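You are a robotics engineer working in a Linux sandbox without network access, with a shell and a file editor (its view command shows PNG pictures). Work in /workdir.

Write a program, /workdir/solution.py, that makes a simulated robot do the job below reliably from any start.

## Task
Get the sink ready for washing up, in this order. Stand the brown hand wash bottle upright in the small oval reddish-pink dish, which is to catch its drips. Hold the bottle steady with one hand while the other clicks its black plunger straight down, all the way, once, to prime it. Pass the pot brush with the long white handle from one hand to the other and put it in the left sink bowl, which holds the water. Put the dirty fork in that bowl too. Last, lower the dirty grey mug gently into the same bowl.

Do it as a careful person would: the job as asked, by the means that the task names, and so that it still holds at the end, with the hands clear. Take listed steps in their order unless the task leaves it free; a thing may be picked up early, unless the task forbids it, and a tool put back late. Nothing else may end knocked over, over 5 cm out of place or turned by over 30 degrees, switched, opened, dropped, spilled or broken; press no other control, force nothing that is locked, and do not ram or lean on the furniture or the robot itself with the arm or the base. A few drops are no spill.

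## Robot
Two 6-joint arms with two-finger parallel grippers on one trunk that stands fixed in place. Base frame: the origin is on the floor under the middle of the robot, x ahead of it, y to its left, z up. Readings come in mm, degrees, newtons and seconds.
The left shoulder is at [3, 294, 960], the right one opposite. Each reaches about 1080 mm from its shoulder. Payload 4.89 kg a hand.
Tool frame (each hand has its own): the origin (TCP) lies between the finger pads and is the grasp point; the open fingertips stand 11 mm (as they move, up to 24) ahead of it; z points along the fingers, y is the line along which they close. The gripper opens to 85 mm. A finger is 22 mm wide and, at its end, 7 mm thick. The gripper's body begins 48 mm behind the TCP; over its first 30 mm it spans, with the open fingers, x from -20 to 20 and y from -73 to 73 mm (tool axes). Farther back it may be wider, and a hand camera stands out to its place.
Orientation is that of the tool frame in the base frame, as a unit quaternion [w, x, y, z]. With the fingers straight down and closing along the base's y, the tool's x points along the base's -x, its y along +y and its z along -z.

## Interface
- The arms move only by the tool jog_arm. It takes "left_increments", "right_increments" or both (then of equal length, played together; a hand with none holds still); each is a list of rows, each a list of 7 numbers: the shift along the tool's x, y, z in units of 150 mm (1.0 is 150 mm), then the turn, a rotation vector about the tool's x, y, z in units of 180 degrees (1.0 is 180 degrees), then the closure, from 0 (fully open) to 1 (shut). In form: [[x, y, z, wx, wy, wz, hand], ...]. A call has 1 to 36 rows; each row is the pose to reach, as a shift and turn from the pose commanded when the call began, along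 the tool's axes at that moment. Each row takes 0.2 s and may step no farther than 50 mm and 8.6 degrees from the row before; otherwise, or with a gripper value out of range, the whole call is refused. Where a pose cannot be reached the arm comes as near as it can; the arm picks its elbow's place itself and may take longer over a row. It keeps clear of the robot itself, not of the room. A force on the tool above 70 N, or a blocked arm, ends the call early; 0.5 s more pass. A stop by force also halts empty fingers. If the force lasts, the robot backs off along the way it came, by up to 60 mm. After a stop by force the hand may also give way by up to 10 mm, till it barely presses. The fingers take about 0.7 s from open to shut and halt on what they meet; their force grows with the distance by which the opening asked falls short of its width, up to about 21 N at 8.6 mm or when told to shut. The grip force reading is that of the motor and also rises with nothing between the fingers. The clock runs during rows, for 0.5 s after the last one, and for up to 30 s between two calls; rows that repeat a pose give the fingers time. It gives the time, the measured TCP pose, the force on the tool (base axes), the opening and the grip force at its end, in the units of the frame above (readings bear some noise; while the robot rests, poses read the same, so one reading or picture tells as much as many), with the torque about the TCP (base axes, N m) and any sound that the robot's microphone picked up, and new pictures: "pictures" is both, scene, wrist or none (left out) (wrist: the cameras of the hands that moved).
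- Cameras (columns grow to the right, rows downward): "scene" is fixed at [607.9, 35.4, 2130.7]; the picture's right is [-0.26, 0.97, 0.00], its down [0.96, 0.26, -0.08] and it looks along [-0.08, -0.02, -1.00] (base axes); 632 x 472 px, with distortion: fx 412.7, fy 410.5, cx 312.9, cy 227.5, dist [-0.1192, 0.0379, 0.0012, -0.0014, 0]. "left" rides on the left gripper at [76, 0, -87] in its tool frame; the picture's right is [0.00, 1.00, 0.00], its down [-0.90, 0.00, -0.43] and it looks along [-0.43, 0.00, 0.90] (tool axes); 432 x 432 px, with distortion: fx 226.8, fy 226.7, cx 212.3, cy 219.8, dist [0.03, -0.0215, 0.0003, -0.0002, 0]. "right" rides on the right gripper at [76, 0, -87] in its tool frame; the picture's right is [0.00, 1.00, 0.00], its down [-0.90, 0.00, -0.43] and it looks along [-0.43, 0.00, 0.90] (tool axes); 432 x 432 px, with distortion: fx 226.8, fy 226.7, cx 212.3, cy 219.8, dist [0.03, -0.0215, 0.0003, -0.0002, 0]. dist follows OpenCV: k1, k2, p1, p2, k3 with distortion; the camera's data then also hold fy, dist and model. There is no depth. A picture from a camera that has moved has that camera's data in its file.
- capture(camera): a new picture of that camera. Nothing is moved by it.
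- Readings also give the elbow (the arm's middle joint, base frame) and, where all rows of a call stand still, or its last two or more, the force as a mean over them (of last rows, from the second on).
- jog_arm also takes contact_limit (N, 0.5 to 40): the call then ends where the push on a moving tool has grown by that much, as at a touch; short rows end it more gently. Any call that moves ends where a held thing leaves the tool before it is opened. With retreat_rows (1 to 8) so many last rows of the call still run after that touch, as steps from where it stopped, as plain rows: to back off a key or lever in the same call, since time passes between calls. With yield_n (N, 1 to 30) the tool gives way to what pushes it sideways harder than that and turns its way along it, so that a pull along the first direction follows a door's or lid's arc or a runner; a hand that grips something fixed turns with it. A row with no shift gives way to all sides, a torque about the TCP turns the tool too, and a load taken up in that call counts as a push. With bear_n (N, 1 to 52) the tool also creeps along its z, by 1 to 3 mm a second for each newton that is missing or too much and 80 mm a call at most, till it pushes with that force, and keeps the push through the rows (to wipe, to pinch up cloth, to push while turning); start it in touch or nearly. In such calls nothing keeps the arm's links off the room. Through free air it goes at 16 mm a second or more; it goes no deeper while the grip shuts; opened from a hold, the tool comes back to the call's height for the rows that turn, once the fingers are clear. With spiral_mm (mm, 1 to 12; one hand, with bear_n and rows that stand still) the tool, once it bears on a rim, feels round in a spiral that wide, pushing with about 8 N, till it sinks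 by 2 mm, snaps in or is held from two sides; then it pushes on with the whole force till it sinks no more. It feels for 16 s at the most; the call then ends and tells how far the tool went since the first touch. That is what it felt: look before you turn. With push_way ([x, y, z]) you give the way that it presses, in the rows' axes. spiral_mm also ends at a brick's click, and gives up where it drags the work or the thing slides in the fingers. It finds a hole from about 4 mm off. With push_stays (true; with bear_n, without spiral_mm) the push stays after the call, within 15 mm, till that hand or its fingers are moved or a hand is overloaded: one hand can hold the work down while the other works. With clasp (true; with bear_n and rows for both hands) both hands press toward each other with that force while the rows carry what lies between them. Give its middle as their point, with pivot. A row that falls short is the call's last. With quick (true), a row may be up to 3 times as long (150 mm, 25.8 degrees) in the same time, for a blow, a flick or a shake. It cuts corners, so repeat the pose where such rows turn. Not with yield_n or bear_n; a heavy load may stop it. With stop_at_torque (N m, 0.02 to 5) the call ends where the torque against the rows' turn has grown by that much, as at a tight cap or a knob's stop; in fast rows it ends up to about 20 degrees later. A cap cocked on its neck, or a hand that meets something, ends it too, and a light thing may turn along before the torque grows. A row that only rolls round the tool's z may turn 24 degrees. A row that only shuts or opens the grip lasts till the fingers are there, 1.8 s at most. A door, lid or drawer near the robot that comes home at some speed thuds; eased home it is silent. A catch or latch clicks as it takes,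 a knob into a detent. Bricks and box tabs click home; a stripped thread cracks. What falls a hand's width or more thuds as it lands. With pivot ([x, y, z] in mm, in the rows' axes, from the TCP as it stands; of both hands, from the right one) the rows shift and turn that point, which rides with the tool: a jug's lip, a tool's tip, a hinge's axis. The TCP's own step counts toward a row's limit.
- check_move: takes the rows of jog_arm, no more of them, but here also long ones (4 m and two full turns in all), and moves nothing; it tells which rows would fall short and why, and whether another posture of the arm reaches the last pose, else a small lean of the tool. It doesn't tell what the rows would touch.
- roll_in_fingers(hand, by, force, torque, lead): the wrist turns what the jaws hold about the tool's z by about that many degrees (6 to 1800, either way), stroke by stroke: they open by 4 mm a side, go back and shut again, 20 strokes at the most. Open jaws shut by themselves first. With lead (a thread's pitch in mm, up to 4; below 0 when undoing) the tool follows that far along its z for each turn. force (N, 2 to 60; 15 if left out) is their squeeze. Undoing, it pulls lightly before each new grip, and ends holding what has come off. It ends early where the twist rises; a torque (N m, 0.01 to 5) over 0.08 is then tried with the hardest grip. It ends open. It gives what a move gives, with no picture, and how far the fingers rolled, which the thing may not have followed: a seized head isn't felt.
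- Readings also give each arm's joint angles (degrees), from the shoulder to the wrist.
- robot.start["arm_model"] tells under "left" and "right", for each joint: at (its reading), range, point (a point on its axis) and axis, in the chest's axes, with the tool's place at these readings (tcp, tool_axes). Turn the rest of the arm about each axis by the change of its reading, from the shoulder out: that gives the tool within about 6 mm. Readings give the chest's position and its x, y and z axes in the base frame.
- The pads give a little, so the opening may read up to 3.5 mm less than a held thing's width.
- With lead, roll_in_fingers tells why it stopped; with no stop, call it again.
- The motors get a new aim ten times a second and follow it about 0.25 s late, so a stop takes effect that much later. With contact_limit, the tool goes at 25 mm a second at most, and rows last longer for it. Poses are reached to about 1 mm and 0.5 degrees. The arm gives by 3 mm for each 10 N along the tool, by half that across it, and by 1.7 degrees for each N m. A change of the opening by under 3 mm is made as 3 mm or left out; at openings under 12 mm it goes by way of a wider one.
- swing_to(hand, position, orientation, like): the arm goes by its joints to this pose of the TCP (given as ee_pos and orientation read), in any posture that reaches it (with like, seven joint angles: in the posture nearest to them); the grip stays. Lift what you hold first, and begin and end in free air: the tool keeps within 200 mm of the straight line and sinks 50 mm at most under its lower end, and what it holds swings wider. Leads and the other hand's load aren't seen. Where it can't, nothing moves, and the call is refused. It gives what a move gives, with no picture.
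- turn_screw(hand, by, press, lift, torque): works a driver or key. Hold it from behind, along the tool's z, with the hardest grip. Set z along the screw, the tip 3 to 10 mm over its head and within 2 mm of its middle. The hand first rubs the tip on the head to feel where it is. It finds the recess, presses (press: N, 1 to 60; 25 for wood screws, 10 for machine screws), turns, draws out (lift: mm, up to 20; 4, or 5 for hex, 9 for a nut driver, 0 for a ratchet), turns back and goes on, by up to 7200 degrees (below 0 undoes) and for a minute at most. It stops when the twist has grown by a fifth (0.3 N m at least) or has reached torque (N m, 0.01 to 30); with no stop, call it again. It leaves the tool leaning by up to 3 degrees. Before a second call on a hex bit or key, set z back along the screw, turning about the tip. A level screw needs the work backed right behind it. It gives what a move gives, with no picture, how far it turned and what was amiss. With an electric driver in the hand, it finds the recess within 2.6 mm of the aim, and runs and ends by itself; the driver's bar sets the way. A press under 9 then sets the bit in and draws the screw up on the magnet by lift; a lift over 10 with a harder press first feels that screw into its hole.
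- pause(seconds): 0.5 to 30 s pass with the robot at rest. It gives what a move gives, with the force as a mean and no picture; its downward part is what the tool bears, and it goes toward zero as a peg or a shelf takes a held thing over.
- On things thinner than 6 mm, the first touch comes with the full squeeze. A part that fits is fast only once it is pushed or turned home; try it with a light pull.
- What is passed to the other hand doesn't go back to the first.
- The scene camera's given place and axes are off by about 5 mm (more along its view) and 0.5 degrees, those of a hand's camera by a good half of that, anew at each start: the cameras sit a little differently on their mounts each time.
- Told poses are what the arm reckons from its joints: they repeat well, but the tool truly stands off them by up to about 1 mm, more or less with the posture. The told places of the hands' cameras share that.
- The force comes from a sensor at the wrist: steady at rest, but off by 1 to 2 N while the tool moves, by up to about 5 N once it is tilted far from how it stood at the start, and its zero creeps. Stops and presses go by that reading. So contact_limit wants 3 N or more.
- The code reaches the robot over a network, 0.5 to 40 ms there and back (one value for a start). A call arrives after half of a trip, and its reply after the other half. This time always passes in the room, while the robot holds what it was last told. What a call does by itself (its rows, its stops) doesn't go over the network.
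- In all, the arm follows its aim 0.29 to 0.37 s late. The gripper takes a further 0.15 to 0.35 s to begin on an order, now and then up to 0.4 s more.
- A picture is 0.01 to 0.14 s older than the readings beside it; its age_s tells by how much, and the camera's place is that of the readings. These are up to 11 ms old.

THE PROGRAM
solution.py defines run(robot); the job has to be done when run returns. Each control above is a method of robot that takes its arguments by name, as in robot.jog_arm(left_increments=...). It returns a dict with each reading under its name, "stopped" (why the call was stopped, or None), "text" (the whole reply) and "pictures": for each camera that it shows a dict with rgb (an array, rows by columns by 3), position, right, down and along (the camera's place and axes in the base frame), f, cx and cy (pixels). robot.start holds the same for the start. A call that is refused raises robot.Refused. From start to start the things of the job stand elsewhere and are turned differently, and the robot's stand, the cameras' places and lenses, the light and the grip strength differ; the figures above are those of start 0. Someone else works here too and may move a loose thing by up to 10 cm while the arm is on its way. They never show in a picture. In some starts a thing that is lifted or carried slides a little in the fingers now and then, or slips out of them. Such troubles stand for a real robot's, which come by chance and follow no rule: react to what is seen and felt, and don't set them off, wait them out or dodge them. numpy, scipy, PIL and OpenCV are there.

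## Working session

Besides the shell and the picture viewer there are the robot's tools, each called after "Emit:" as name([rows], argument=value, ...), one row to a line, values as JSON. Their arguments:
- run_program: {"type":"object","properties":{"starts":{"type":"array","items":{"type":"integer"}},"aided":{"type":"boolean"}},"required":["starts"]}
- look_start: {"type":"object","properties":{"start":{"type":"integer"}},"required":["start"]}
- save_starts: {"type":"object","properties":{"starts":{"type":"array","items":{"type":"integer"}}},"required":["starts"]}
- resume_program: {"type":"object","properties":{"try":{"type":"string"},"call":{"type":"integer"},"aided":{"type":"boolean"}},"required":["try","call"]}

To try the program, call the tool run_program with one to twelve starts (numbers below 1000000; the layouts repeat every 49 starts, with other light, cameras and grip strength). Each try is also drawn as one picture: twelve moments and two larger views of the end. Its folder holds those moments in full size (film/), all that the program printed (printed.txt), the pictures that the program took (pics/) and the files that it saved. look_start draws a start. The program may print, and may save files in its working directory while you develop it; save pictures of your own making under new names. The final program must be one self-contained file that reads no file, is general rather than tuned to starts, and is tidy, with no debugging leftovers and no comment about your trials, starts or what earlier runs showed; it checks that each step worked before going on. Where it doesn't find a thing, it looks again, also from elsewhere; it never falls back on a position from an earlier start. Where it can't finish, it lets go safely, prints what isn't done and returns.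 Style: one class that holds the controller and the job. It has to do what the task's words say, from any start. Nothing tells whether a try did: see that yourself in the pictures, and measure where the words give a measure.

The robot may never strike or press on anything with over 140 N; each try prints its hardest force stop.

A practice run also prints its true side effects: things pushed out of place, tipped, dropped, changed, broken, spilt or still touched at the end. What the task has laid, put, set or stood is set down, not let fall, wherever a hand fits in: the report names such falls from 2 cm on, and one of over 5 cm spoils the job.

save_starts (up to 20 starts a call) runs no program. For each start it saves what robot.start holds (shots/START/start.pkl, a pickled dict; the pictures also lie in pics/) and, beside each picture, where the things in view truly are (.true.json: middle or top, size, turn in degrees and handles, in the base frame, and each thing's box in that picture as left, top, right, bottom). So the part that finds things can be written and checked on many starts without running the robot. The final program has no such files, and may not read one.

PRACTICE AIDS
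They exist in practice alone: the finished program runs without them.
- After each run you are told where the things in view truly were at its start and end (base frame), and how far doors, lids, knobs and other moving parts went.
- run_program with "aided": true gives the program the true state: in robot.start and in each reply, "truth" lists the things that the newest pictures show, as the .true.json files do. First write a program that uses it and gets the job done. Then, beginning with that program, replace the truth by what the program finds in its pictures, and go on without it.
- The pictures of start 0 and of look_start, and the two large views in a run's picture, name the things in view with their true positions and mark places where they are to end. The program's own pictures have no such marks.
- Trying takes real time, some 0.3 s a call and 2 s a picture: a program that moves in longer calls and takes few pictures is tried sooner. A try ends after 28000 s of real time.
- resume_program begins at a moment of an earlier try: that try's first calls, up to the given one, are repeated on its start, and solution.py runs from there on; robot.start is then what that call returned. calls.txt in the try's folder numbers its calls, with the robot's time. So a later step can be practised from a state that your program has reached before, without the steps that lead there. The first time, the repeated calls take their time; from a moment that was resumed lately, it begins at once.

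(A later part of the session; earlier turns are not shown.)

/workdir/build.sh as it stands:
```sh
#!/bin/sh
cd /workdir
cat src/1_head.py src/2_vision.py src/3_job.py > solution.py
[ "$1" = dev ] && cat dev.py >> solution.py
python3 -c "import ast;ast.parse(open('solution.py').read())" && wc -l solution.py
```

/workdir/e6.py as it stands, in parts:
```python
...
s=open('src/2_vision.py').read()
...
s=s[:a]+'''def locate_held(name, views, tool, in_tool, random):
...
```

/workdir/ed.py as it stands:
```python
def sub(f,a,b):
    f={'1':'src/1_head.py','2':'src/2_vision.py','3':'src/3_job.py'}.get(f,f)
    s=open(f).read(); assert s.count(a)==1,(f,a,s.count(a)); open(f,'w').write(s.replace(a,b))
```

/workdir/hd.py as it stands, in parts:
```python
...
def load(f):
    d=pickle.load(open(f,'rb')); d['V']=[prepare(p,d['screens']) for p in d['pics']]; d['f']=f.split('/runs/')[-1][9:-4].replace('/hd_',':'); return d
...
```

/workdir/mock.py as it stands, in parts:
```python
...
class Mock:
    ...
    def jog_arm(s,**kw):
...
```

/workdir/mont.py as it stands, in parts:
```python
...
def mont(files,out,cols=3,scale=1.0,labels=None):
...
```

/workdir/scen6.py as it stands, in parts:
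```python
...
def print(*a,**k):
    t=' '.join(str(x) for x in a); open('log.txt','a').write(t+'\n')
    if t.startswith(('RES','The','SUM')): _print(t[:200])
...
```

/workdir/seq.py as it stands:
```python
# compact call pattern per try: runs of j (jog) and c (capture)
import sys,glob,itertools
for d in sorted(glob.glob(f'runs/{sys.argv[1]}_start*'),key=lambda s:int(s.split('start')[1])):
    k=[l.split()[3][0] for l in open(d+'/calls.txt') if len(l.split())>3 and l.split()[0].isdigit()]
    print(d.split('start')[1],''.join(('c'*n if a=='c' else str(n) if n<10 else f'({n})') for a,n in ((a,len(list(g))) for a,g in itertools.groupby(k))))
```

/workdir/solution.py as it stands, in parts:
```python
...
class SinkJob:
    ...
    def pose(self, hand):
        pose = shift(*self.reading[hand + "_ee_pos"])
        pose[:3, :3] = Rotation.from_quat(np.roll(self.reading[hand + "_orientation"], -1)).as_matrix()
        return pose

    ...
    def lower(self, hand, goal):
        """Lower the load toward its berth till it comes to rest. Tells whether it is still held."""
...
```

```bash
cd /workdir && sed -n 52,78p runs/046_start151/calls.txt | tr '\n' ';'; echo; cat probe.py; ls runs/046_start151/film; python3 seq.py 046
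```

```text
52 116.7 s capture;53 122.8 s jog_arm;54 127.7 s jog_arm;55 132.1 s jog_arm;56 132.1 s capture;57 136.1 s jog_arm;58 136.1 s capture;59 139.2 s jog_arm;60 139.2 s capture;61 141.2 s jog_arm;62 143.2 s jog_arm;63 146.6 s jog_arm;64 149.0 s jog_arm;65 152.6 s jog_arm;66 155.2 s jog_arm;67 158.6 s jog_arm;68 160.0 s jog_arm;69 162.4 s jog_arm;70 175.4 s jog_arm;71 181.2 s jog_arm;72 181.3 s capture;73 212.7 s jog_arm;74 217.5 s jog_arm;75 217.5 s capture;76 222.3 s jog_arm;77 222.3 s capture;78 226.7 s jog_arm;
import json
def run(robot):
    r = robot.start
    print({k: r[k] for k in r if k.endswith(('_ee_pos','_orientation','_width','_contact_force','_moment','grip_force'))})
    for cam in ('left','right','scene'):
        r = robot.capture(camera=cam)
        t = r.get('truth')
        things = t if isinstance(t, list) else t
        s = json.dumps(things)
        open(f'truth_{cam}.json','w').write(s)
        for th in (things if isinstance(things,list) else things.get('things', [])):
            d = json.dumps(th)
            if any(w in d for w in ('brush','hand wash','dish"')): print(cam, d[:500])
00_0s.png
01_15s.png
02_45s.png
03_72s.png
04_93s.png
05_116s.png
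06_139s.png
07_175s.png
08_246s.png
09_323s.png
10_386s.png
11_440s.png
142 ccc2c1c1c2c2c1c3c1c1c5ccc1ccc2ccc4cccc2c1c1c(11)c2c1c1c7cc(11)c2c2c1c2c1c1c1c8cc2c2c1c1c(10)ccc1cc1
143 ccc2c1c1c2c2c1c3c1c1c5ccc1ccc2ccc4cccc2c1c1c(11)c2c1c1c7cc(11)c2c2c1c1c8cc2c2c1c1c9ccc2cc1
145 ccc2c1c1c2c2c1c3c1c1c5ccc1ccc2ccc4cccc2c1c1c(10)c2c1c1c7cc(11)c2c2c1c1c8cc2c2c1c1c9ccc2cc1
146 ccc2c1c1c2c2c1c3c1c1c6ccc1ccc2ccc4cccc2c1c1c(11)c2c1c1c7cc(11)c2c2c1c1c9cc2c2c1c1c(10)ccc2cc1
147 ccc2c1c1c2c2c1c4c1c1c5ccc1ccc2ccc4cccc2c1c1c(11)c2c1c1c7cc(11)c3c2c1c1c8cc2c2c1c1c8ccc1cc1
149 ccc2c1c1c2c2c1c3c1c1c5ccc1ccc2ccc4cc1cc2c1c1c(11)c2c1c1c7cc(11)c2c2c1c1c8cc2c2c1c1c(10)ccc1cc1
150 ccc2c1c1c2c2c1c3c1c1c6ccc1ccc2ccc4cccc2c1c1c(10)c2c1c1c7cc(11)c2c2c1c1c8cc2c2c1c1c9ccc2cc1
151 ccc2c1c1c2c2c1c3c1c1c5ccc1ccc2ccc5cccc3c1c1c(11)c2c1c1c7cc(11)c2c2c1c1c8cc2c2c1c1c9ccc2cc1
197 ccc2c1c1c2c2c1c2c1c1c6ccc1ccc2ccc4cccc3c1c1c(10)c2c1c1c8cc(12)c2c3c1c1c8cc1c2c1c1c9ccc1cc1
206 ccc2c2c1c1c1c1c2c1c1c5ccc1ccc2ccc4cccc3c1c1c(11)c1c2c1c1c(10)c2c1c1c7cc(11)c1c2c1c2c1c1c1c8cc2c3c1c1c9ccc1cc1
212 ccc2c1c1c2c2c1c3c1c1c6ccc1ccc2ccc4cccc2c1c1c(11)c2c1c1c6cc(11)c2c2c1c1c8cc2c2c1c1c9ccc1cc1
242 ccc2c1c1c2c2c2c2c1c1c5ccc1ccc2ccc4cccc2c1c1c(11)c2c1c1c7cc(11)c2c2c1c2c1c1c1c8cc2c2c1c1c9ccc2cc1
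```

View /workdir/runs/046_start151/film.png

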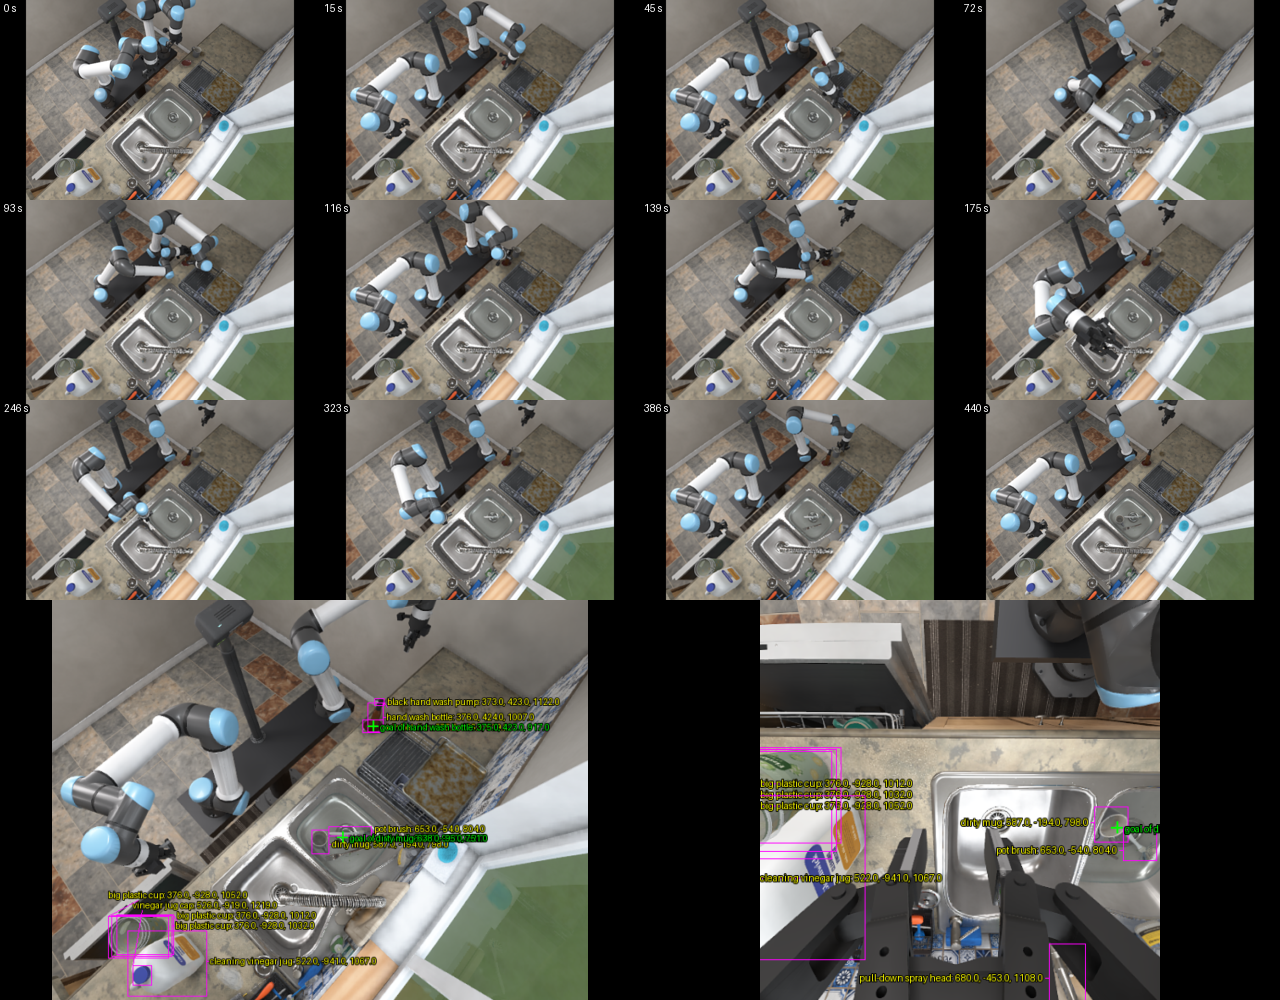

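```bash
cd /workdir && cat > probe3.py <<'EOF'
import json, numpy as np
from scipy.spatial.transform import Rotation
def run(robot):
    r = robot.start
    def show(r, tag):
        print(tag, {k: r[k] for k in r if k.endswith(('_ee_pos','_orientation','_width','_contact_force','_moment'))}, r.get('stopped'))
        print('   ', [l for l in r['text'].split('\n') if 'sound' in l.lower() or 'click' in l.lower()])
    def truth():
        for cam in ('left','right'):
            t = robot.capture(camera=cam).get('truth')
            for th in (t if isinstance(t,list) else t.get('things', [])):
                d = json.dumps(th)
                if 'hand wash' in d: print('   ', cam, d[:330])
    show(r,'start')
    hand = min(('left','right'), key=lambda h: r[h+'_width'])
    R = Rotation.from_quat(np.roll(r[hand+'_orientation'], -1)).as_matrix()
    truth()
    for n in (26, 26, 34):
        r = robot.jog_arm(**{hand+'_increments': [[0,0,0,0,0,0,1.0]]*15}, bear_n=n, push_way=(-R[2]).tolist())
        show(r, f'bear {n}')
        truth()
EOF
cp probe3.py solution.py
```

```text
(no output)
```

Emit:
resume_program(try="046_start151", call=64, aided=true)

```text
start 151: the program ran to its end; ended at 160 s after 11 calls; force stops 0; side effects: amber soap is still touched; amber pump is still touched; picture: runs/047_start151/film.png
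truly, at the start (base frame, mm): hand wash bottle middle [865.0, 98.0, 1007.0], turned -71.0 degrees; trinket dish middle [375.0, 423.0, 919.0], turned -124.0 degrees; black hand wash pump middle [863.0, 97.0, 1122.0], slid to -0.0 (shut 0.0, open 12.0); pot brush middle [639.0, -572.0, 770.0], turned 12.0 degrees; left sink bowl top [638.0, -95.0, 751.0], turned -90.0 degrees; dirty fork middle [354.0, -380.0, 921.0], turned -87.0 degrees; dirty mug middle [362.0, 588.0, 957.0], turned 172.0 degrees
truly, at the end (base frame, mm): hand wash bottle middle [376.0, 424.0, 1007.0], turned -65.0 degrees; trinket dish middle [375.0, 423.0, 919.0], turned -124.0 degrees; black hand wash pump middle [375.0, 424.0, 1110.0], slid to 12.0 (shut 0.0, open 12.0); pot brush middle [639.0, -572.0, 770.0], turned 12.0 degrees; left sink bowl top [638.0, -95.0, 751.0], turned -90.0 degrees; dirty fork middle [354.0, -380.0, 921.0], turned -87.0 degrees; dirty mug middle [362.0, 588.0, 957.0], turned 172.0 degrees; dish rack middle [705.0, 326.0, 1012.0], turned -90.0 degrees; dish rack drip tray middle [705.0, 326.0, 918.0], turned -90.0 degrees; cutlery holder middle [714.0, 205.0, 995.0], turned -90.0 degrees
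truly, parts that move: black hand wash pump slides from 0 (shut) to 12 (open) mm: -0 at the start, -0 to 12 on the way, 12 at the end; pull-down spray head slides from 0 (shut) to 60 (open) mm: -0 at the start, -0 to -0 on the way, -0 at the end; utensil drawer slides from 0 (shut) to 400 (open) mm: 0 at the start, 0 to 0 on the way, 0 at the end; grey hand soap pump slides from 0 (shut) to 12 (open) mm: -0 at the start, -0 to -0 on the way, -0 at the end; tap spout turns from 0 (shut) to -75 (open) degrees: 0 at the start, 0 to 0 on the way, 0 at the end; tap lever turns from 0 (shut) to 40 (open) degrees: 0 at the start, 0 to 0 on the way, 0 at the end
.0, 41.0, 187.0], "yaw": -65.0, "tilt": 0, "foot_top_z": [914.0, 1101.0]}
    right {"name": "black hand wash pump", "centre": [374.0, 424.0, 1110.0], "handles": [[377.0, 425.0, 1120.0]], "moves": "slides", "axis": [0.0, 0.0, -1.0], "now": 11.8, "shut_open": [0.0, 12.0]}
bear 26 {'left_ee_pos': [377.1, 425.8, 1141.9], 'left_orientation': [0.0, 0.609, 0.793, 0.002], 'left_contact_force': [-2.6, 0.4, 26.2], 'left_moment': [-0.1, -0.03, 0.0], 'left_width': 0.0, 'right_ee_pos': [375.0, 419.4, 1087.4], 'right_orientation': [0.472, -0.473, 0.666, 0.332], 'right_contact_force': [1.6, -1.3, -0.7], 'right_moment': [0.43, -0.21, -0.1], 'right_width': 25.9} None
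    []
    left {"name": "hand wash bottle", "centre": [376.0, 424.0, 1007.0], "size": [49.0, 41.0, 187.0], "yaw": -65.0, "tilt": 0, "foot_top_z": [914.0, 1101.0]}
    left {"name": "black hand wash pump", "centre": [374.0, 424.0, 1110.0], "handles": [[377.0, 425.0, 1120.0]], "moves": "slides", "axis": [-0.01, 0.0, -1.0], "now": 12.0, "shut_open": [0.0, 12.0]}
    right {"name": "hand wash bottle", "centre": [376.0, 424.0, 1007.0], "size": [49.0, 41.0, 187.0], "yaw": -65.0, "tilt": 0, "foot_top_z": [914.0, 1101.0]}
    right {"name": "black hand wash pump", "centre": [374.0, 424.0, 1110.0], "handles": [[377.0, 425.0, 1120.0]], "moves": "slides", "axis": [-0.01, 0.0, -1.0], "now": 12.0, "shut_open": [0.0, 12.0]}
bear 34 {'left_ee_pos': [377.3, 425.8, 1141.8], 'left_orientation': [0.001, 0.609, 0.793, 0.003], 'left_contact_force': [-3.7, 0.0, 34.0], 'left_moment': [-0.11, -0.07, -0.03], 'left_width': 0.0, 'right_ee_pos': [375.2, 419.4, 1087.4], 'right_orientation': [0.471, -0.473, 0.666, 0.332], 'right_contact_force': [2.2, -1.4, -0.8], 'right_moment': [0.46, -0.19, -0.08], 'right_width': 25.9} None
    []
    left {"name": "hand wash bottle", "centre": [376.0, 424.0, 1007.0], "size": [49.0, 41.0, 187.0], "yaw": -65.0, "tilt": 1, "foot_top_z": [913.0, 1101.0]}
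    left {"name": "black hand wash pump", "centre": [375.0, 424.0, 1110.0], "handles": [[377.0, 425.0, 1120.0]], "moves": "slides", "axis": [-0.01, -0.01, -1.0], "now": 12.0, "shut_open": [0.0, 12.0]}
    right {"name": "hand wash bottle", "centre": [376.0, 424.0, 1007.0], "size": [49.0, 41.0, 187.0], "yaw": -65.0, "tilt": 1, "foot_top_z": [913.0, 1101.0]}
    right {"name": "black hand wash pump", "centre": [375.0, 424.0, 1110.0], "handles": [[377.0, 425.0, 1120.0]], "moves": "slides", "axis": [-0.01, -0.01, -1.0], "now": 12.0, "shut_open": [0.0, 12.0]}
```

```bash
cd /workdir && cp solution_v9.py solution.py && cut -c1-420 runs/047_start151/printed.txt | head -16; cat runs/047_start151/calls.txt | tail -12
```

```text
start {'left_ee_pos': [377.0, 425.6, 1159.9], 'left_orientation': [-0.002, 0.608, 0.794, -0.002], 'left_contact_force': [-0.8, 0.2, 0.6], 'left_moment': [-0.02, -0.12, 0.02], 'left_width': 0.0, 'right_ee_pos': [374.7, 419.2, 1087.7], 'right_orientation': [0.468, -0.475, 0.668, 0.33], 'right_contact_force': [-1.3, -2.5, -0.9], 'right_moment': [0.27, -0.14, -0.06], 'right_width': 25.9} None
    []
    left {"name": "hand wash bottle", "centre": [376.0, 424.0, 1007.0], "size": [49.0, 41.0, 187.0], "yaw": -65.0, "tilt": 0, "foot_top_z": [914.0, 1101.0]}
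    left {"name": "black hand wash pump", "centre": [374.0, 423.0, 1122.0], "handles": [[376.0, 424.0, 1132.0]], "moves": "slides", "axis": [0.0, 0.0, -1.0], "now": -0.0, "shut_open": [0.0, 12.0]}
    right {"name": "hand wash bottle", "centre": [376.0, 424.0, 1007.0], "size": [49.0, 41.0, 187.0], "yaw": -65.0, "tilt": 0, "foot_top_z": [914.0, 1101.0]}
    right {"name": "black hand wash pump", "centre": [374.0, 423.0, 1122.0], "handles": [[376.0, 424.0, 1132.0]], "moves": "slides", "axis": [0.0, 0.0, -1.0], "now": -0.0, "shut_open": [0.0, 12.0]}
bear 26 {'left_ee_pos': [377.0, 425.7, 1142.1], 'left_orientation': [0.0, 0.609, 0.793, 0.002], 'left_contact_force': [-2.2, 0.4, 26.2], 'left_moment': [-0.07, -0.01, 0.0], 'left_width': 0.0, 'right_ee_pos': [374.9, 419.4, 1087.5], 'right_orientation': [0.47, -0.474, 0.667, 0.332], 'right_contact_force': [1.4, -1.5, -0.7], 'right_moment': [0.39, -0.19, -0.09], 'right_width': 25.9} None
    []
    left {"name": "hand wash bottle", "centre": [376.0, 424.0, 1007.0], "size": [49.0, 41.0, 187.0], "yaw": -65.0, "tilt": 0, "foot_top_z": [914.0, 1101.0]}
    left {"name": "black hand wash pump", "centre": [374.0, 424.0, 1110.0], "handles": [[377.0, 425.0, 1120.0]], "moves": "slides", "axis": [0.0, 0.0, -1.0], "now": 11.8, "shut_open": [0.0, 12.0]}
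    right {"name": "hand wash bottle", "centre": [376.0, 424.0, 1007.0], "size": [49.0, 41.0, 187.0], "yaw": -65.0, "tilt": 0, "foot_top_z": [914.0, 1101.0]}
    right {"name": "black hand wash pump", "centre": [374.0, 424.0, 1110.0], "handles": [[377.0, 425.0, 1120.0]], "moves": "slides", "axis": [0.0, 0.0, -1.0], "now": 11.8, "shut_open": [0.0, 12.0]}
bear 26 {'left_ee_pos': [377.1, 425.8, 1141.9], 'left_orientation': [0.0, 0.609, 0.793, 0.002], 'left_contact_force': [-2.6, 0.4, 26.2], 'left_moment': [-0.1, -0.03, 0.0], 'left_width': 0.0, 'right_ee_pos': [375.0, 419.4, 1087.4], 'right_orientation': [0.472, -0.473, 0.666, 0.332], 'right_contact_force': [1.6, -1.3, -0.7], 'right_moment': [0.43, -0.21, -0.1], 'right_width': 25.9} None
    []
    left {"name": "hand wash bottle", "centre": [376.0, 424.0, 1007.0], "size": [49.0, 41.0, 187.0], "yaw": -65.0, "tilt": 0, "foot_top_z": [914.0, 1101.0]}
    left {"name": "black hand wash pump", "centre": [374.0, 424.0, 1110.0], "handles": [[377.0, 425.0, 1120.0]], "moves": "slides", "axis": [-0.01, 0.0, -1.0], "now": 12.0, "shut_open": [0.0, 12.0]}
64 149.0 s jog_arm
65 149.0 s capture
66 149.1 s capture
67 152.7 s jog_arm
68 152.7 s capture
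69 152.8 s capture
70 156.4 s jog_arm
71 156.4 s capture
72 156.4 s capture
73 160.0 s jog_arm
74 160.1 s capture
75 160.1 s capture
```

```bash
cd /workdir && cat > dv.py <<'EOF'
# last picture(s) of each try (bottle in dish): python3 dv.py run
import sys,glob,json,cv2,numpy as np,re
from mont import mont
ims=[];L=[]
for d in sorted(glob.glob(f'runs/{sys.argv[1]}_start*'),key=lambda s:int(s.split('start')[1])):
    fs=sorted(glob.glob(d+'/pics/*.png'),key=lambda s:int(re.findall(r'(\d+)_\w+\.png',s)[0]))
    pick=fs[-1]
    im=cv2.imread(pick); im=im[40:340,66:366]; ims.append(cv2.resize(im,(400,400),interpolation=cv2.INTER_CUBIC)); L.append(d.split('start')[1]+' '+pick.split('/')[-1])
mont(ims,'v/dish.png',4,1,L)
EOF
python3 dv.py 046; grep -n "DISH\|dish" src/1_head.py src/2_vision.py | head -30; python3 - <<'EOF'
import json,glob
f=sorted(glob.glob('/workdir/shots/0/**/*.true.json',recursive=True))
for x in f:
    t=json.load(open(x))
    for th in (t if isinstance(t,list) else t.get('things',[])):
        if 'dish"' in json.dumps(th) or 'hand wash' in json.dumps(th): print(x.split('/')[-1], json.dumps(th)[:300])
EOF
```

```text
src/1_head.py:3:The hand wash bottle is stood in the dish and primed, the pot brush is passed
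src/1_head.py:289:    (-500, -320, -1250, -560, 0, 880),                                 # dishwasher door
src/1_head.py:290:    (-152, 290, 250, 595, 900, 1046), (55, 290, 252, 605, 900, 1110),  # dish rack
src/1_head.py:339:COLLAR, PUMP_TOP, PUMP_STROKE, DISH_FLOOR, MUG_HEIGHT, MUG_WALL = 172.0, 218.0, 12.0, 4.0, 95.0, 37.0
src/1_head.py:340:MIDDLE = {"bottle": (0, 0, 130), "dish": (0, 0, 10), "brush": (0, 0, 0), "fork": (0, 0, 8), "mug": (0, 0, 60)}
src/1_head.py:344:    "dish": np.c_[np.vstack([ring(44, 30, 10, 10), [(0, 0, 8)]]), np.full(11, 12.0)],
src/2_vision.py:18:SEARCH_STEPS = {"bottle": (8, 30, 360, 6.0), "dish": (8, 30, 180, 1.0), "brush": (7, 8, 360, 1.0),
src/2_vision.py:58:def dish_outline():
src/2_vision.py:156:OUTLINES = {"sink": [sink_outline()], "dish": [dish_outline()], "bottle": [bottle_outline()], "mug": [mug_outline()],
src/2_vision.py:287:def lying(name, states, dish=None):
src/2_vision.py:288:    """Poses in the sink frame of a thing at rest at (x, y, yaw); the bottle may stand in a dish at (x, y)."""
src/2_vision.py:293:    if name == "bottle" and dish is not None:
src/2_vision.py:294:        z = z + DISH_FLOOR * (length(states[:, :2] - dish[:2]) < 30)
src/2_vision.py:298:def locate(name, views, sink, middle, reach, random, last=None, dish=None):
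src/2_vision.py:307:    centres = sink @ lying(name, places, dish) @ shift(*MIDDLE[name])
src/2_vision.py:313:        poses = shift(0, 0, states[:, 3]) @ sink @ lying(name, states[:, :3], dish)
src/2_vision.py:328:    return sink @ lying(name, state[None, :3], dish)[0], value
000_left.true.json {"name": "hand wash bottle", "centre": [883.0, 87.0, 1007.0], "size": [49.0, 41.0, 187.0], "yaw": 45.0, "tilt": 0, "foot_top_z": [913.0, 1100.0], "box": [183, 322, 206, 383]}
000_left.true.json {"name": "trinket dish", "centre": [349.0, 94.0, 919.0], "size": [110.0, 80.0, 18.0], "yaw": -107.0, "tilt": 0, "foot_top_z": [910.0, 928.0], "box": [164, 122, 219, 166]}
000_left.true.json {"name": "black hand wash pump", "centre": [885.0, 85.0, 1122.0], "handles": [[883.0, 87.0, 1131.0]], "moves": "slides", "axis": [0.0, 0.0, -1.0], "now": -0.0, "shut_open": [0.0, 12.0]}
000_right.true.json {"name": "hand wash bottle", "centre": [883.0, 87.0, 1007.0], "size": [49.0, 41.0, 187.0], "yaw": 45.0, "tilt": 0, "foot_top_z": [913.0, 1100.0], "box": [274, 328, 312, 412]}
000_right.true.json {"name": "trinket dish", "centre": [349.0, 94.0, 919.0], "size": [110.0, 80.0, 18.0], "yaw": -107.0, "tilt": 0, "foot_top_z": [910.0, 928.0], "box": [297, 118, 355, 166]}
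000_right.true.json {"name": "black hand wash pump", "centre": [885.0, 85.0, 1122.0], "handles": [[883.0, 87.0, 1131.0]], "moves": "slides", "axis": [0.0, 0.0, -1.0], "now": -0.0, "shut_open": [0.0, 12.0], "box": [297, 408, 317, 429]}
000_scene.true.json {"name": "hand wash bottle", "centre": [883.0, 87.0, 1007.0], "size": [49.0, 41.0, 187.0], "yaw": 45.0, "tilt": 0, "foot_top_z": [913.0, 1100.0], "box": [299, 349, 318, 377]}
000_scene.true.json {"name": "trinket dish", "centre": [349.0, 94.0, 919.0], "size": [110.0, 80.0, 18.0], "yaw": -107.0, "tilt": 0, "foot_top_z": [910.0, 928.0], "box": [343, 167, 378, 198]}
000_scene.true.json {"name": "black hand wash pump", "centre": [885.0, 85.0, 1122.0], "handles": [[883.0, 87.0, 1131.0]], "moves": "slides", "axis": [0.0, 0.0, -1.0], "now": -0.0, "shut_open": [0.0, 12.0], "box": [297, 372, 313, 385]}
```

View /workdir/v/dish.png

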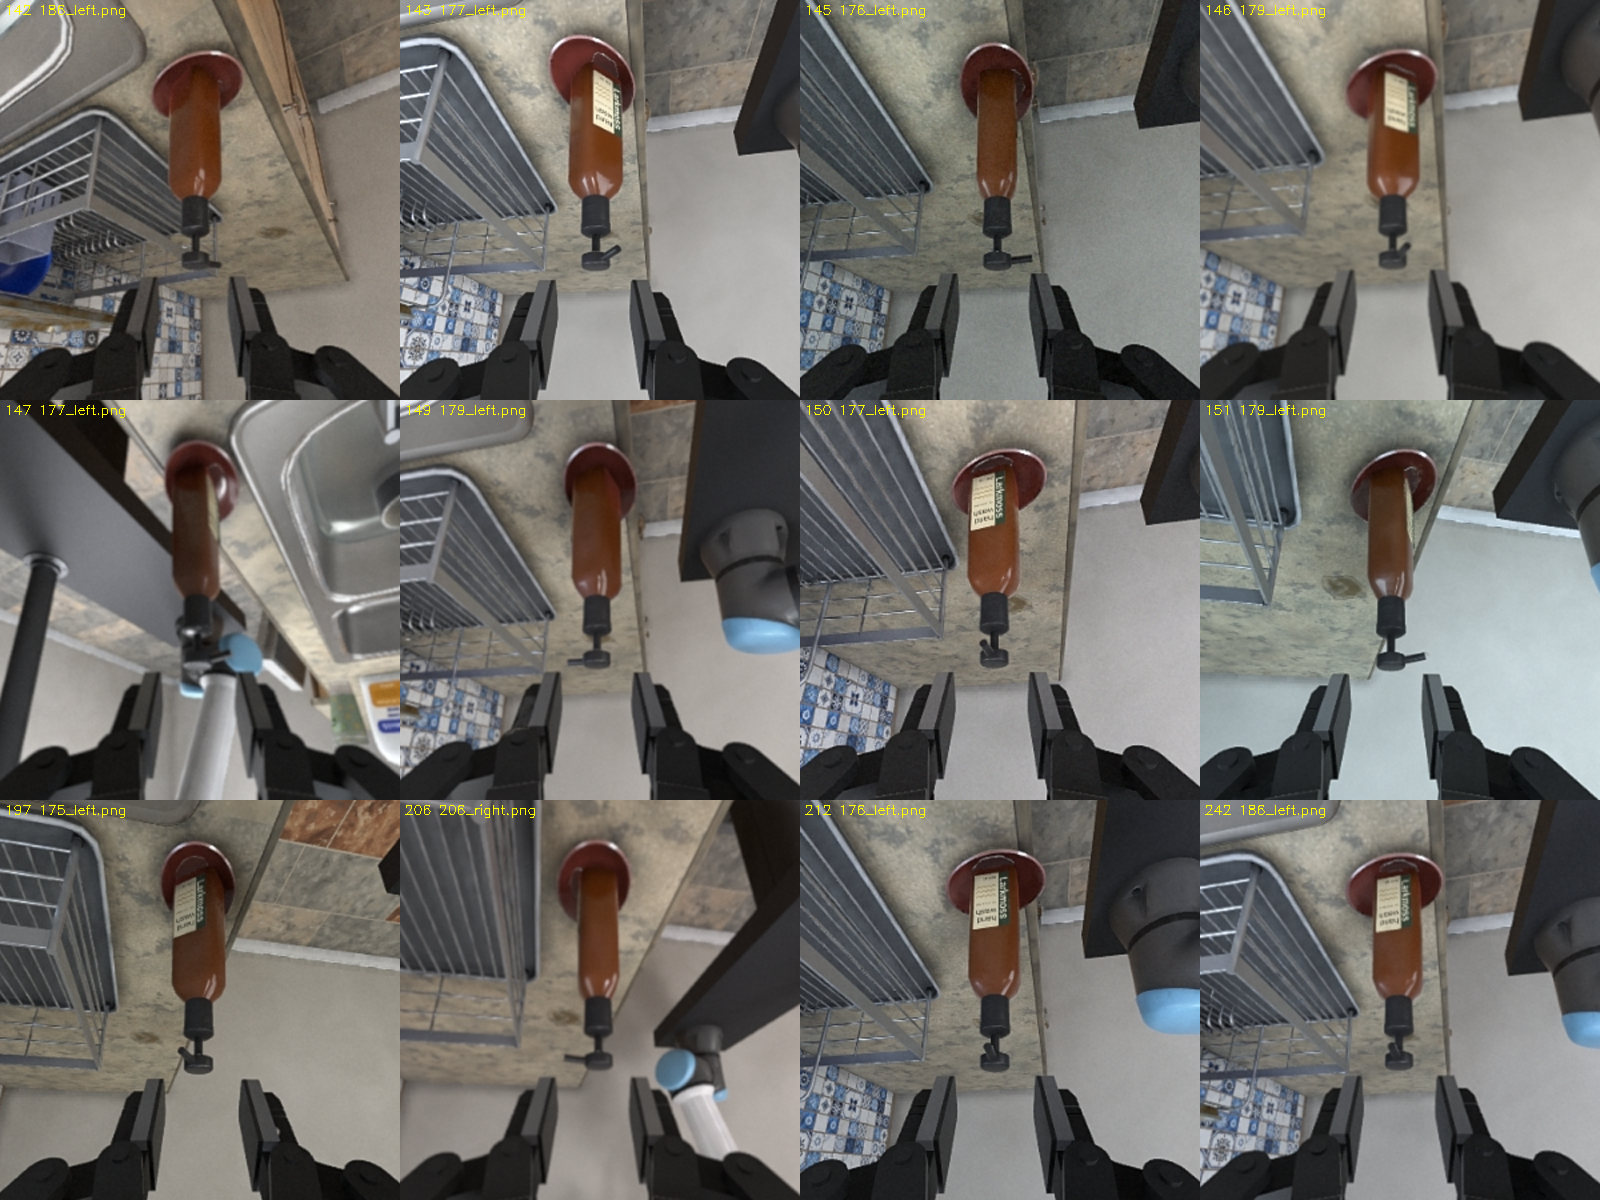

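```bash
cd /workdir && sed -n 20,100p src/2_vision.py; sed -n 336,360p src/1_head.py; python3 - <<'EOF'
import numpy as np
D={142:((426,189,-163),(423,188,1)),143:((409,230,-45),(410,221,-65)),145:((391,318,-98),(390,315,-91)),146:((361,341,-33),(365,339,-156)),147:((341,97,82),(348,95,-105)),149:((297,153,111),(293,152,89)),150:((405,319,6),(401,319,18)),151:((376,424,-65),(375,423,-124)),197:((477,497,37),(478,496,108)),206:((514,-192,94),(519,-195,-88)),212:((298,243,0),(299,242,8)),242:((358,166,2),(363,164,8))}
for s,(b,d) in D.items():
    a=np.radians(b[2]); c=np.radians(d[2]); R=np.array([[np.cos(c),np.sin(c)],[-np.sin(c),np.cos(c)]])
    o=R@(np.array(b[:2])-d[:2]); tip=o+R@(33*np.array([np.sin(a),-np.cos(a)]))
    print(s,'offset',o.round(1),'twist',(b[2]-d[2]+90)%180-90,'tip',tip.round(1),'ell',np.hypot(tip[0]/55,tip[1]/40).round(2))
EOF
```

```text
def pieces(count, **fields):
    table = np.zeros(count, PIECE)
    for field, value in {"side": 1, "probe": 3, "steepest": 1e6, **fields}.items():
        table[field] = value
    return table


def edge(corners, spacing, **fields):
    """Pieces along a line of corners that has the inside on its left, seen from above."""
    corners = np.array(corners, float)
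    done = np.r_[0, np.cumsum(length(np.diff(corners, axis=0)))]
    marks = np.linspace(0, done[-1], 2 * max(round(done[-1] / spacing), 1) + 1)[1::2]
    behind, ahead = (np.stack([np.interp(marks + d, done, c) for c in corners.T], -1) for d in (-0.5, 0.5))
    return pieces(len(marks), centre=(behind + ahead) / 2, axis=(ahead - behind) / length(ahead - behind)[:, None],
                  **fields)


def hoop(x, y, z, half_x, half_y, spacing, corner=None, near_half=False, **fields):
    """Pieces round a level ellipse or, with a corner radius, a rounded rectangle."""
    unit = ring(1, 1, 0, 72) @ turn("z", 2.5)[:3, :3].T
    size = np.array([half_x, half_y, 0.0])
    points = unit * size if corner is None else unit * corner + np.sign(unit) * (size - corner)
    table = edge(np.vstack([points, points[:1]]) + [x, y, z], spacing, **fields)
    if near_half:
        table["facing"] = np.cross(table["axis"], [0, 0, 1])
    return table


def cone(start, end, radii, count, **fields):
    """Pieces along both flanks of a cone."""
    share, side = grid((np.arange(count) + 0.5) / count, (1, -1))
    span = np.subtract(end, start)
    return pieces(2 * count, centre=start + share[:, None] * span, axis=span / length(span), side=side,
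                  radius=np.interp(share, (0, 1), radii), taper=(radii[0] - radii[1]) / length(span), **fields)


def dish_outline():
    return hoop(0, 0, 18, 54, 40, 9, cues=(55, 0, 50, 0, 45), probe=5)


def bottle_outline():
    return np.concatenate([
        hoop(0, 0, 2, 23.5, 19.5, 12, corner=12, near_half=True, cues=(25, 0, 10, 10, 18)),
        cone((0, 0, 6), (0, 0, 131), (12, 12), 11, corner=(12.5, 8.5), cues=(25, 0, 18, 10, 25), probe=5),
        cone((0, 0, 131), (0, 0, 143), (14.5, 9.5), 2, corner=(10, 7), cues=(38, 0, 20, 10, 30), probe=4, steepest=1),
        cone((0, 0, 143), (0, 0, 155), (16, 8), 2, corner=(2, 2), cues=(38, 0, 20, 10, 30), probe=4, steepest=0.7),
        hoop(0, 0, 155, 12.5, 12.5, 8, near_half=True, cues=(60, 0, 0, 0, 20)),
        cone((0, 0, 156), (0, 0, 187), (12.5, 12.5), 4, cues=(75, -16, 0, 0, 25)),
        hoop(0, 0, 187, 12.5, 12.5, 10, cues=(50, 0, 0, 0, 10)),
        cone((0, 0, 190), (0, 0, 205), (3, 3), 2, cues=(90, -20, 0, 0, 32), probe=2.5, steepest=0.75),
        hoop(0, 0, 208, 12, 12, 9, near_half=True, cues=(40, 0, 0, 0, 10)),
        cone((0, 0, 208), (0, 0, PUMP_TOP), (12, 12), 1, cues=(120, -25, 0, 0, 50)),
        hoop(0, 0, PUMP_TOP, 12, 12, 9, cues=(45, 0, 0, 0, 12)),
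        cone((0, -14, 211.5), (0, -34, 210.5), (2.5, 2.5), 3, cues=(40, -10, 0, 0, 15), probe=2.5)])


def mug_outline():
    handle = [(42, 0, 85), (61, 0, 78), (74, 0, 56), (65, 0, 32), (42, 0, 23)]
    upper = {"cues": (50, 0, 0, -30, 20), "facing": (1, 0, 1), "probe": 4}
    lower = {"cues": (25, -10, 0, -15, 15), "facing": (1, 0, 0.4), "probe": 4}
    return np.concatenate([
        hoop(0, 0, MUG_HEIGHT, 39.5, 39.5, 11, cues=(55, 25, 0, 0, 33), probe=2),
        hoop(0, 0, MUG_HEIGHT, 35.5, 35.5, 11, cues=(35, -25, 10, 20, 21), probe=2),
        cone((0, 0, 5), (0, 0, 90), (39, 39), 5, cues=(35, 0, 0, 0, 20)),
        hoop(0, 0, 2, 38, 38, 14, near_half=True, cues=(20, 0, 0, 0, 12)),
        hoop(0, 0, 10, 34, 34, 16, cues=(15, -10, 0, 0, 9), probe=8),
        *(cone(*handle[i:i + 2], (6.5, 6.5), count, **part)
          for i, (count, part) in enumerate([(3, upper), (2, upper), (2, lower), (1, lower)]))])


def fork_outline(heights):
    """The outline of a fork whose tail, handle, neck, head and tips lie at the given heights."""
    along, half = np.array([-94, -70, -20, 15, 22, 38, 56]), np.array([5, 5, 3, 2, 3.5, 11, 12.5])
    height = np.interp(np.r_[along, 60, 98], (-94, -70, 15, 58, 98), heights)
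    rim = np.c_[along, half, height[:-2]]

    def sides(corners, spacing, cues, probe=2):
        return [edge(line, spacing, cues=cues, probe=probe) for line in (corners * (1, -1, 1), corners[::-1])]

# Upright things have their origin under their middle. The bottle's nozzle points along -y,
# the mug's handle, the fork's prongs and the brush's head along x.

COLLAR, PUMP_TOP, PUMP_STROKE, DISH_FLOOR, MUG_HEIGHT, MUG_WALL = 172.0, 218.0, 12.0, 4.0, 95.0, 37.0
MIDDLE = {"bottle": (0, 0, 130), "dish": (0, 0, 10), "brush": (0, 0, 0), "fork": (0, 0, 8), "mug": (0, 0, 60)}
BULK = {
    "bottle": np.vstack([beads((0, 0, 28), (0, 0, 128), 31, 5), beads((0, 0, 165), (0, 0, 207), 15, 3),
                         [(0, -26, 210, 10)]]),
    "dish": np.c_[np.vstack([ring(44, 30, 10, 10), [(0, 0, 8)]]), np.full(11, 12.0)],
    "brush": np.vstack([beads((-100, 0, 0), (50, 0, 0), 11, 9), beads((84, -13, 4), (84, 13, 4), 22, 2)]),
    "fork": np.vstack([beads((-90, 0, 8), (20, 0, 8), 8, 8), beads((42, 0, 13), (88, 0, 13), 13, 3)]),
    "mug": np.vstack([np.c_[ring(24, 24, z, 6), np.full(6, 18.0)] for z in (17, 47, 79)]
                     + [beads((56, 0, 35), (56, 0, 72), 15, 2)]),
}
142 offset [3.  0.9] twist 16 tip [-6.1 32.7] ell 0.82
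143 offset [-8.6  2.9] twist 20 tip [  2.7 -28.1] ell 0.7
145 offset [-3.   0.9] twist -7 tip [ -7.  -31.8] ell 0.81
146 offset [ 2.8 -3.5] twist -57 tip [30.5 14.5] ell 0.66
147 offset [-0.1 -7.3] twist 7 tip [-4.1 25.5] ell 0.64
149 offset [ 1.1 -4. ] twist 22 tip [ 13.4 -34.6] ell 0.9
150 offset [ 3.8 -1.2] twist -12 tip [ -3.1 -33.5] ell 0.84
151 offset [-1.4  0.3] twist 59 tip [ 26.9 -16.7] ell 0.64
197 offset [1.3 0.6] twist -71 tip [-29.9 -10.1] ell 0.6
206 offset [-3.2 -4.9] twist 2 tip [-4.3 28.1] ell 0.71
212 offset [-0.9  1.1] twist -8 tip [ -5.4 -31.5] ell 0.79
242 offset [-4.7  2.7] twist -6 tip [ -8.1 -30.1] ell 0.77
```

```bash
cd /workdir && python3 - <<'EOF'
from ed import sub
sub('3','self.pose(presser)[None].repeat(15, 0), bear_n=26','self.pose(presser)[None].repeat(30, 0), bear_n=26')
EOF
./build.sh && cp solution.py solution_v10.py && diff solution_v9.py solution.py
```

```text
1496 solution.py
1329c1329
<         self.play(presser, self.pose(presser)[None].repeat(15, 0), bear_n=26, push_way=downward.tolist())
---
>         self.play(presser, self.pose(presser)[None].repeat(30, 0), bear_n=26, push_way=downward.tolist())
```

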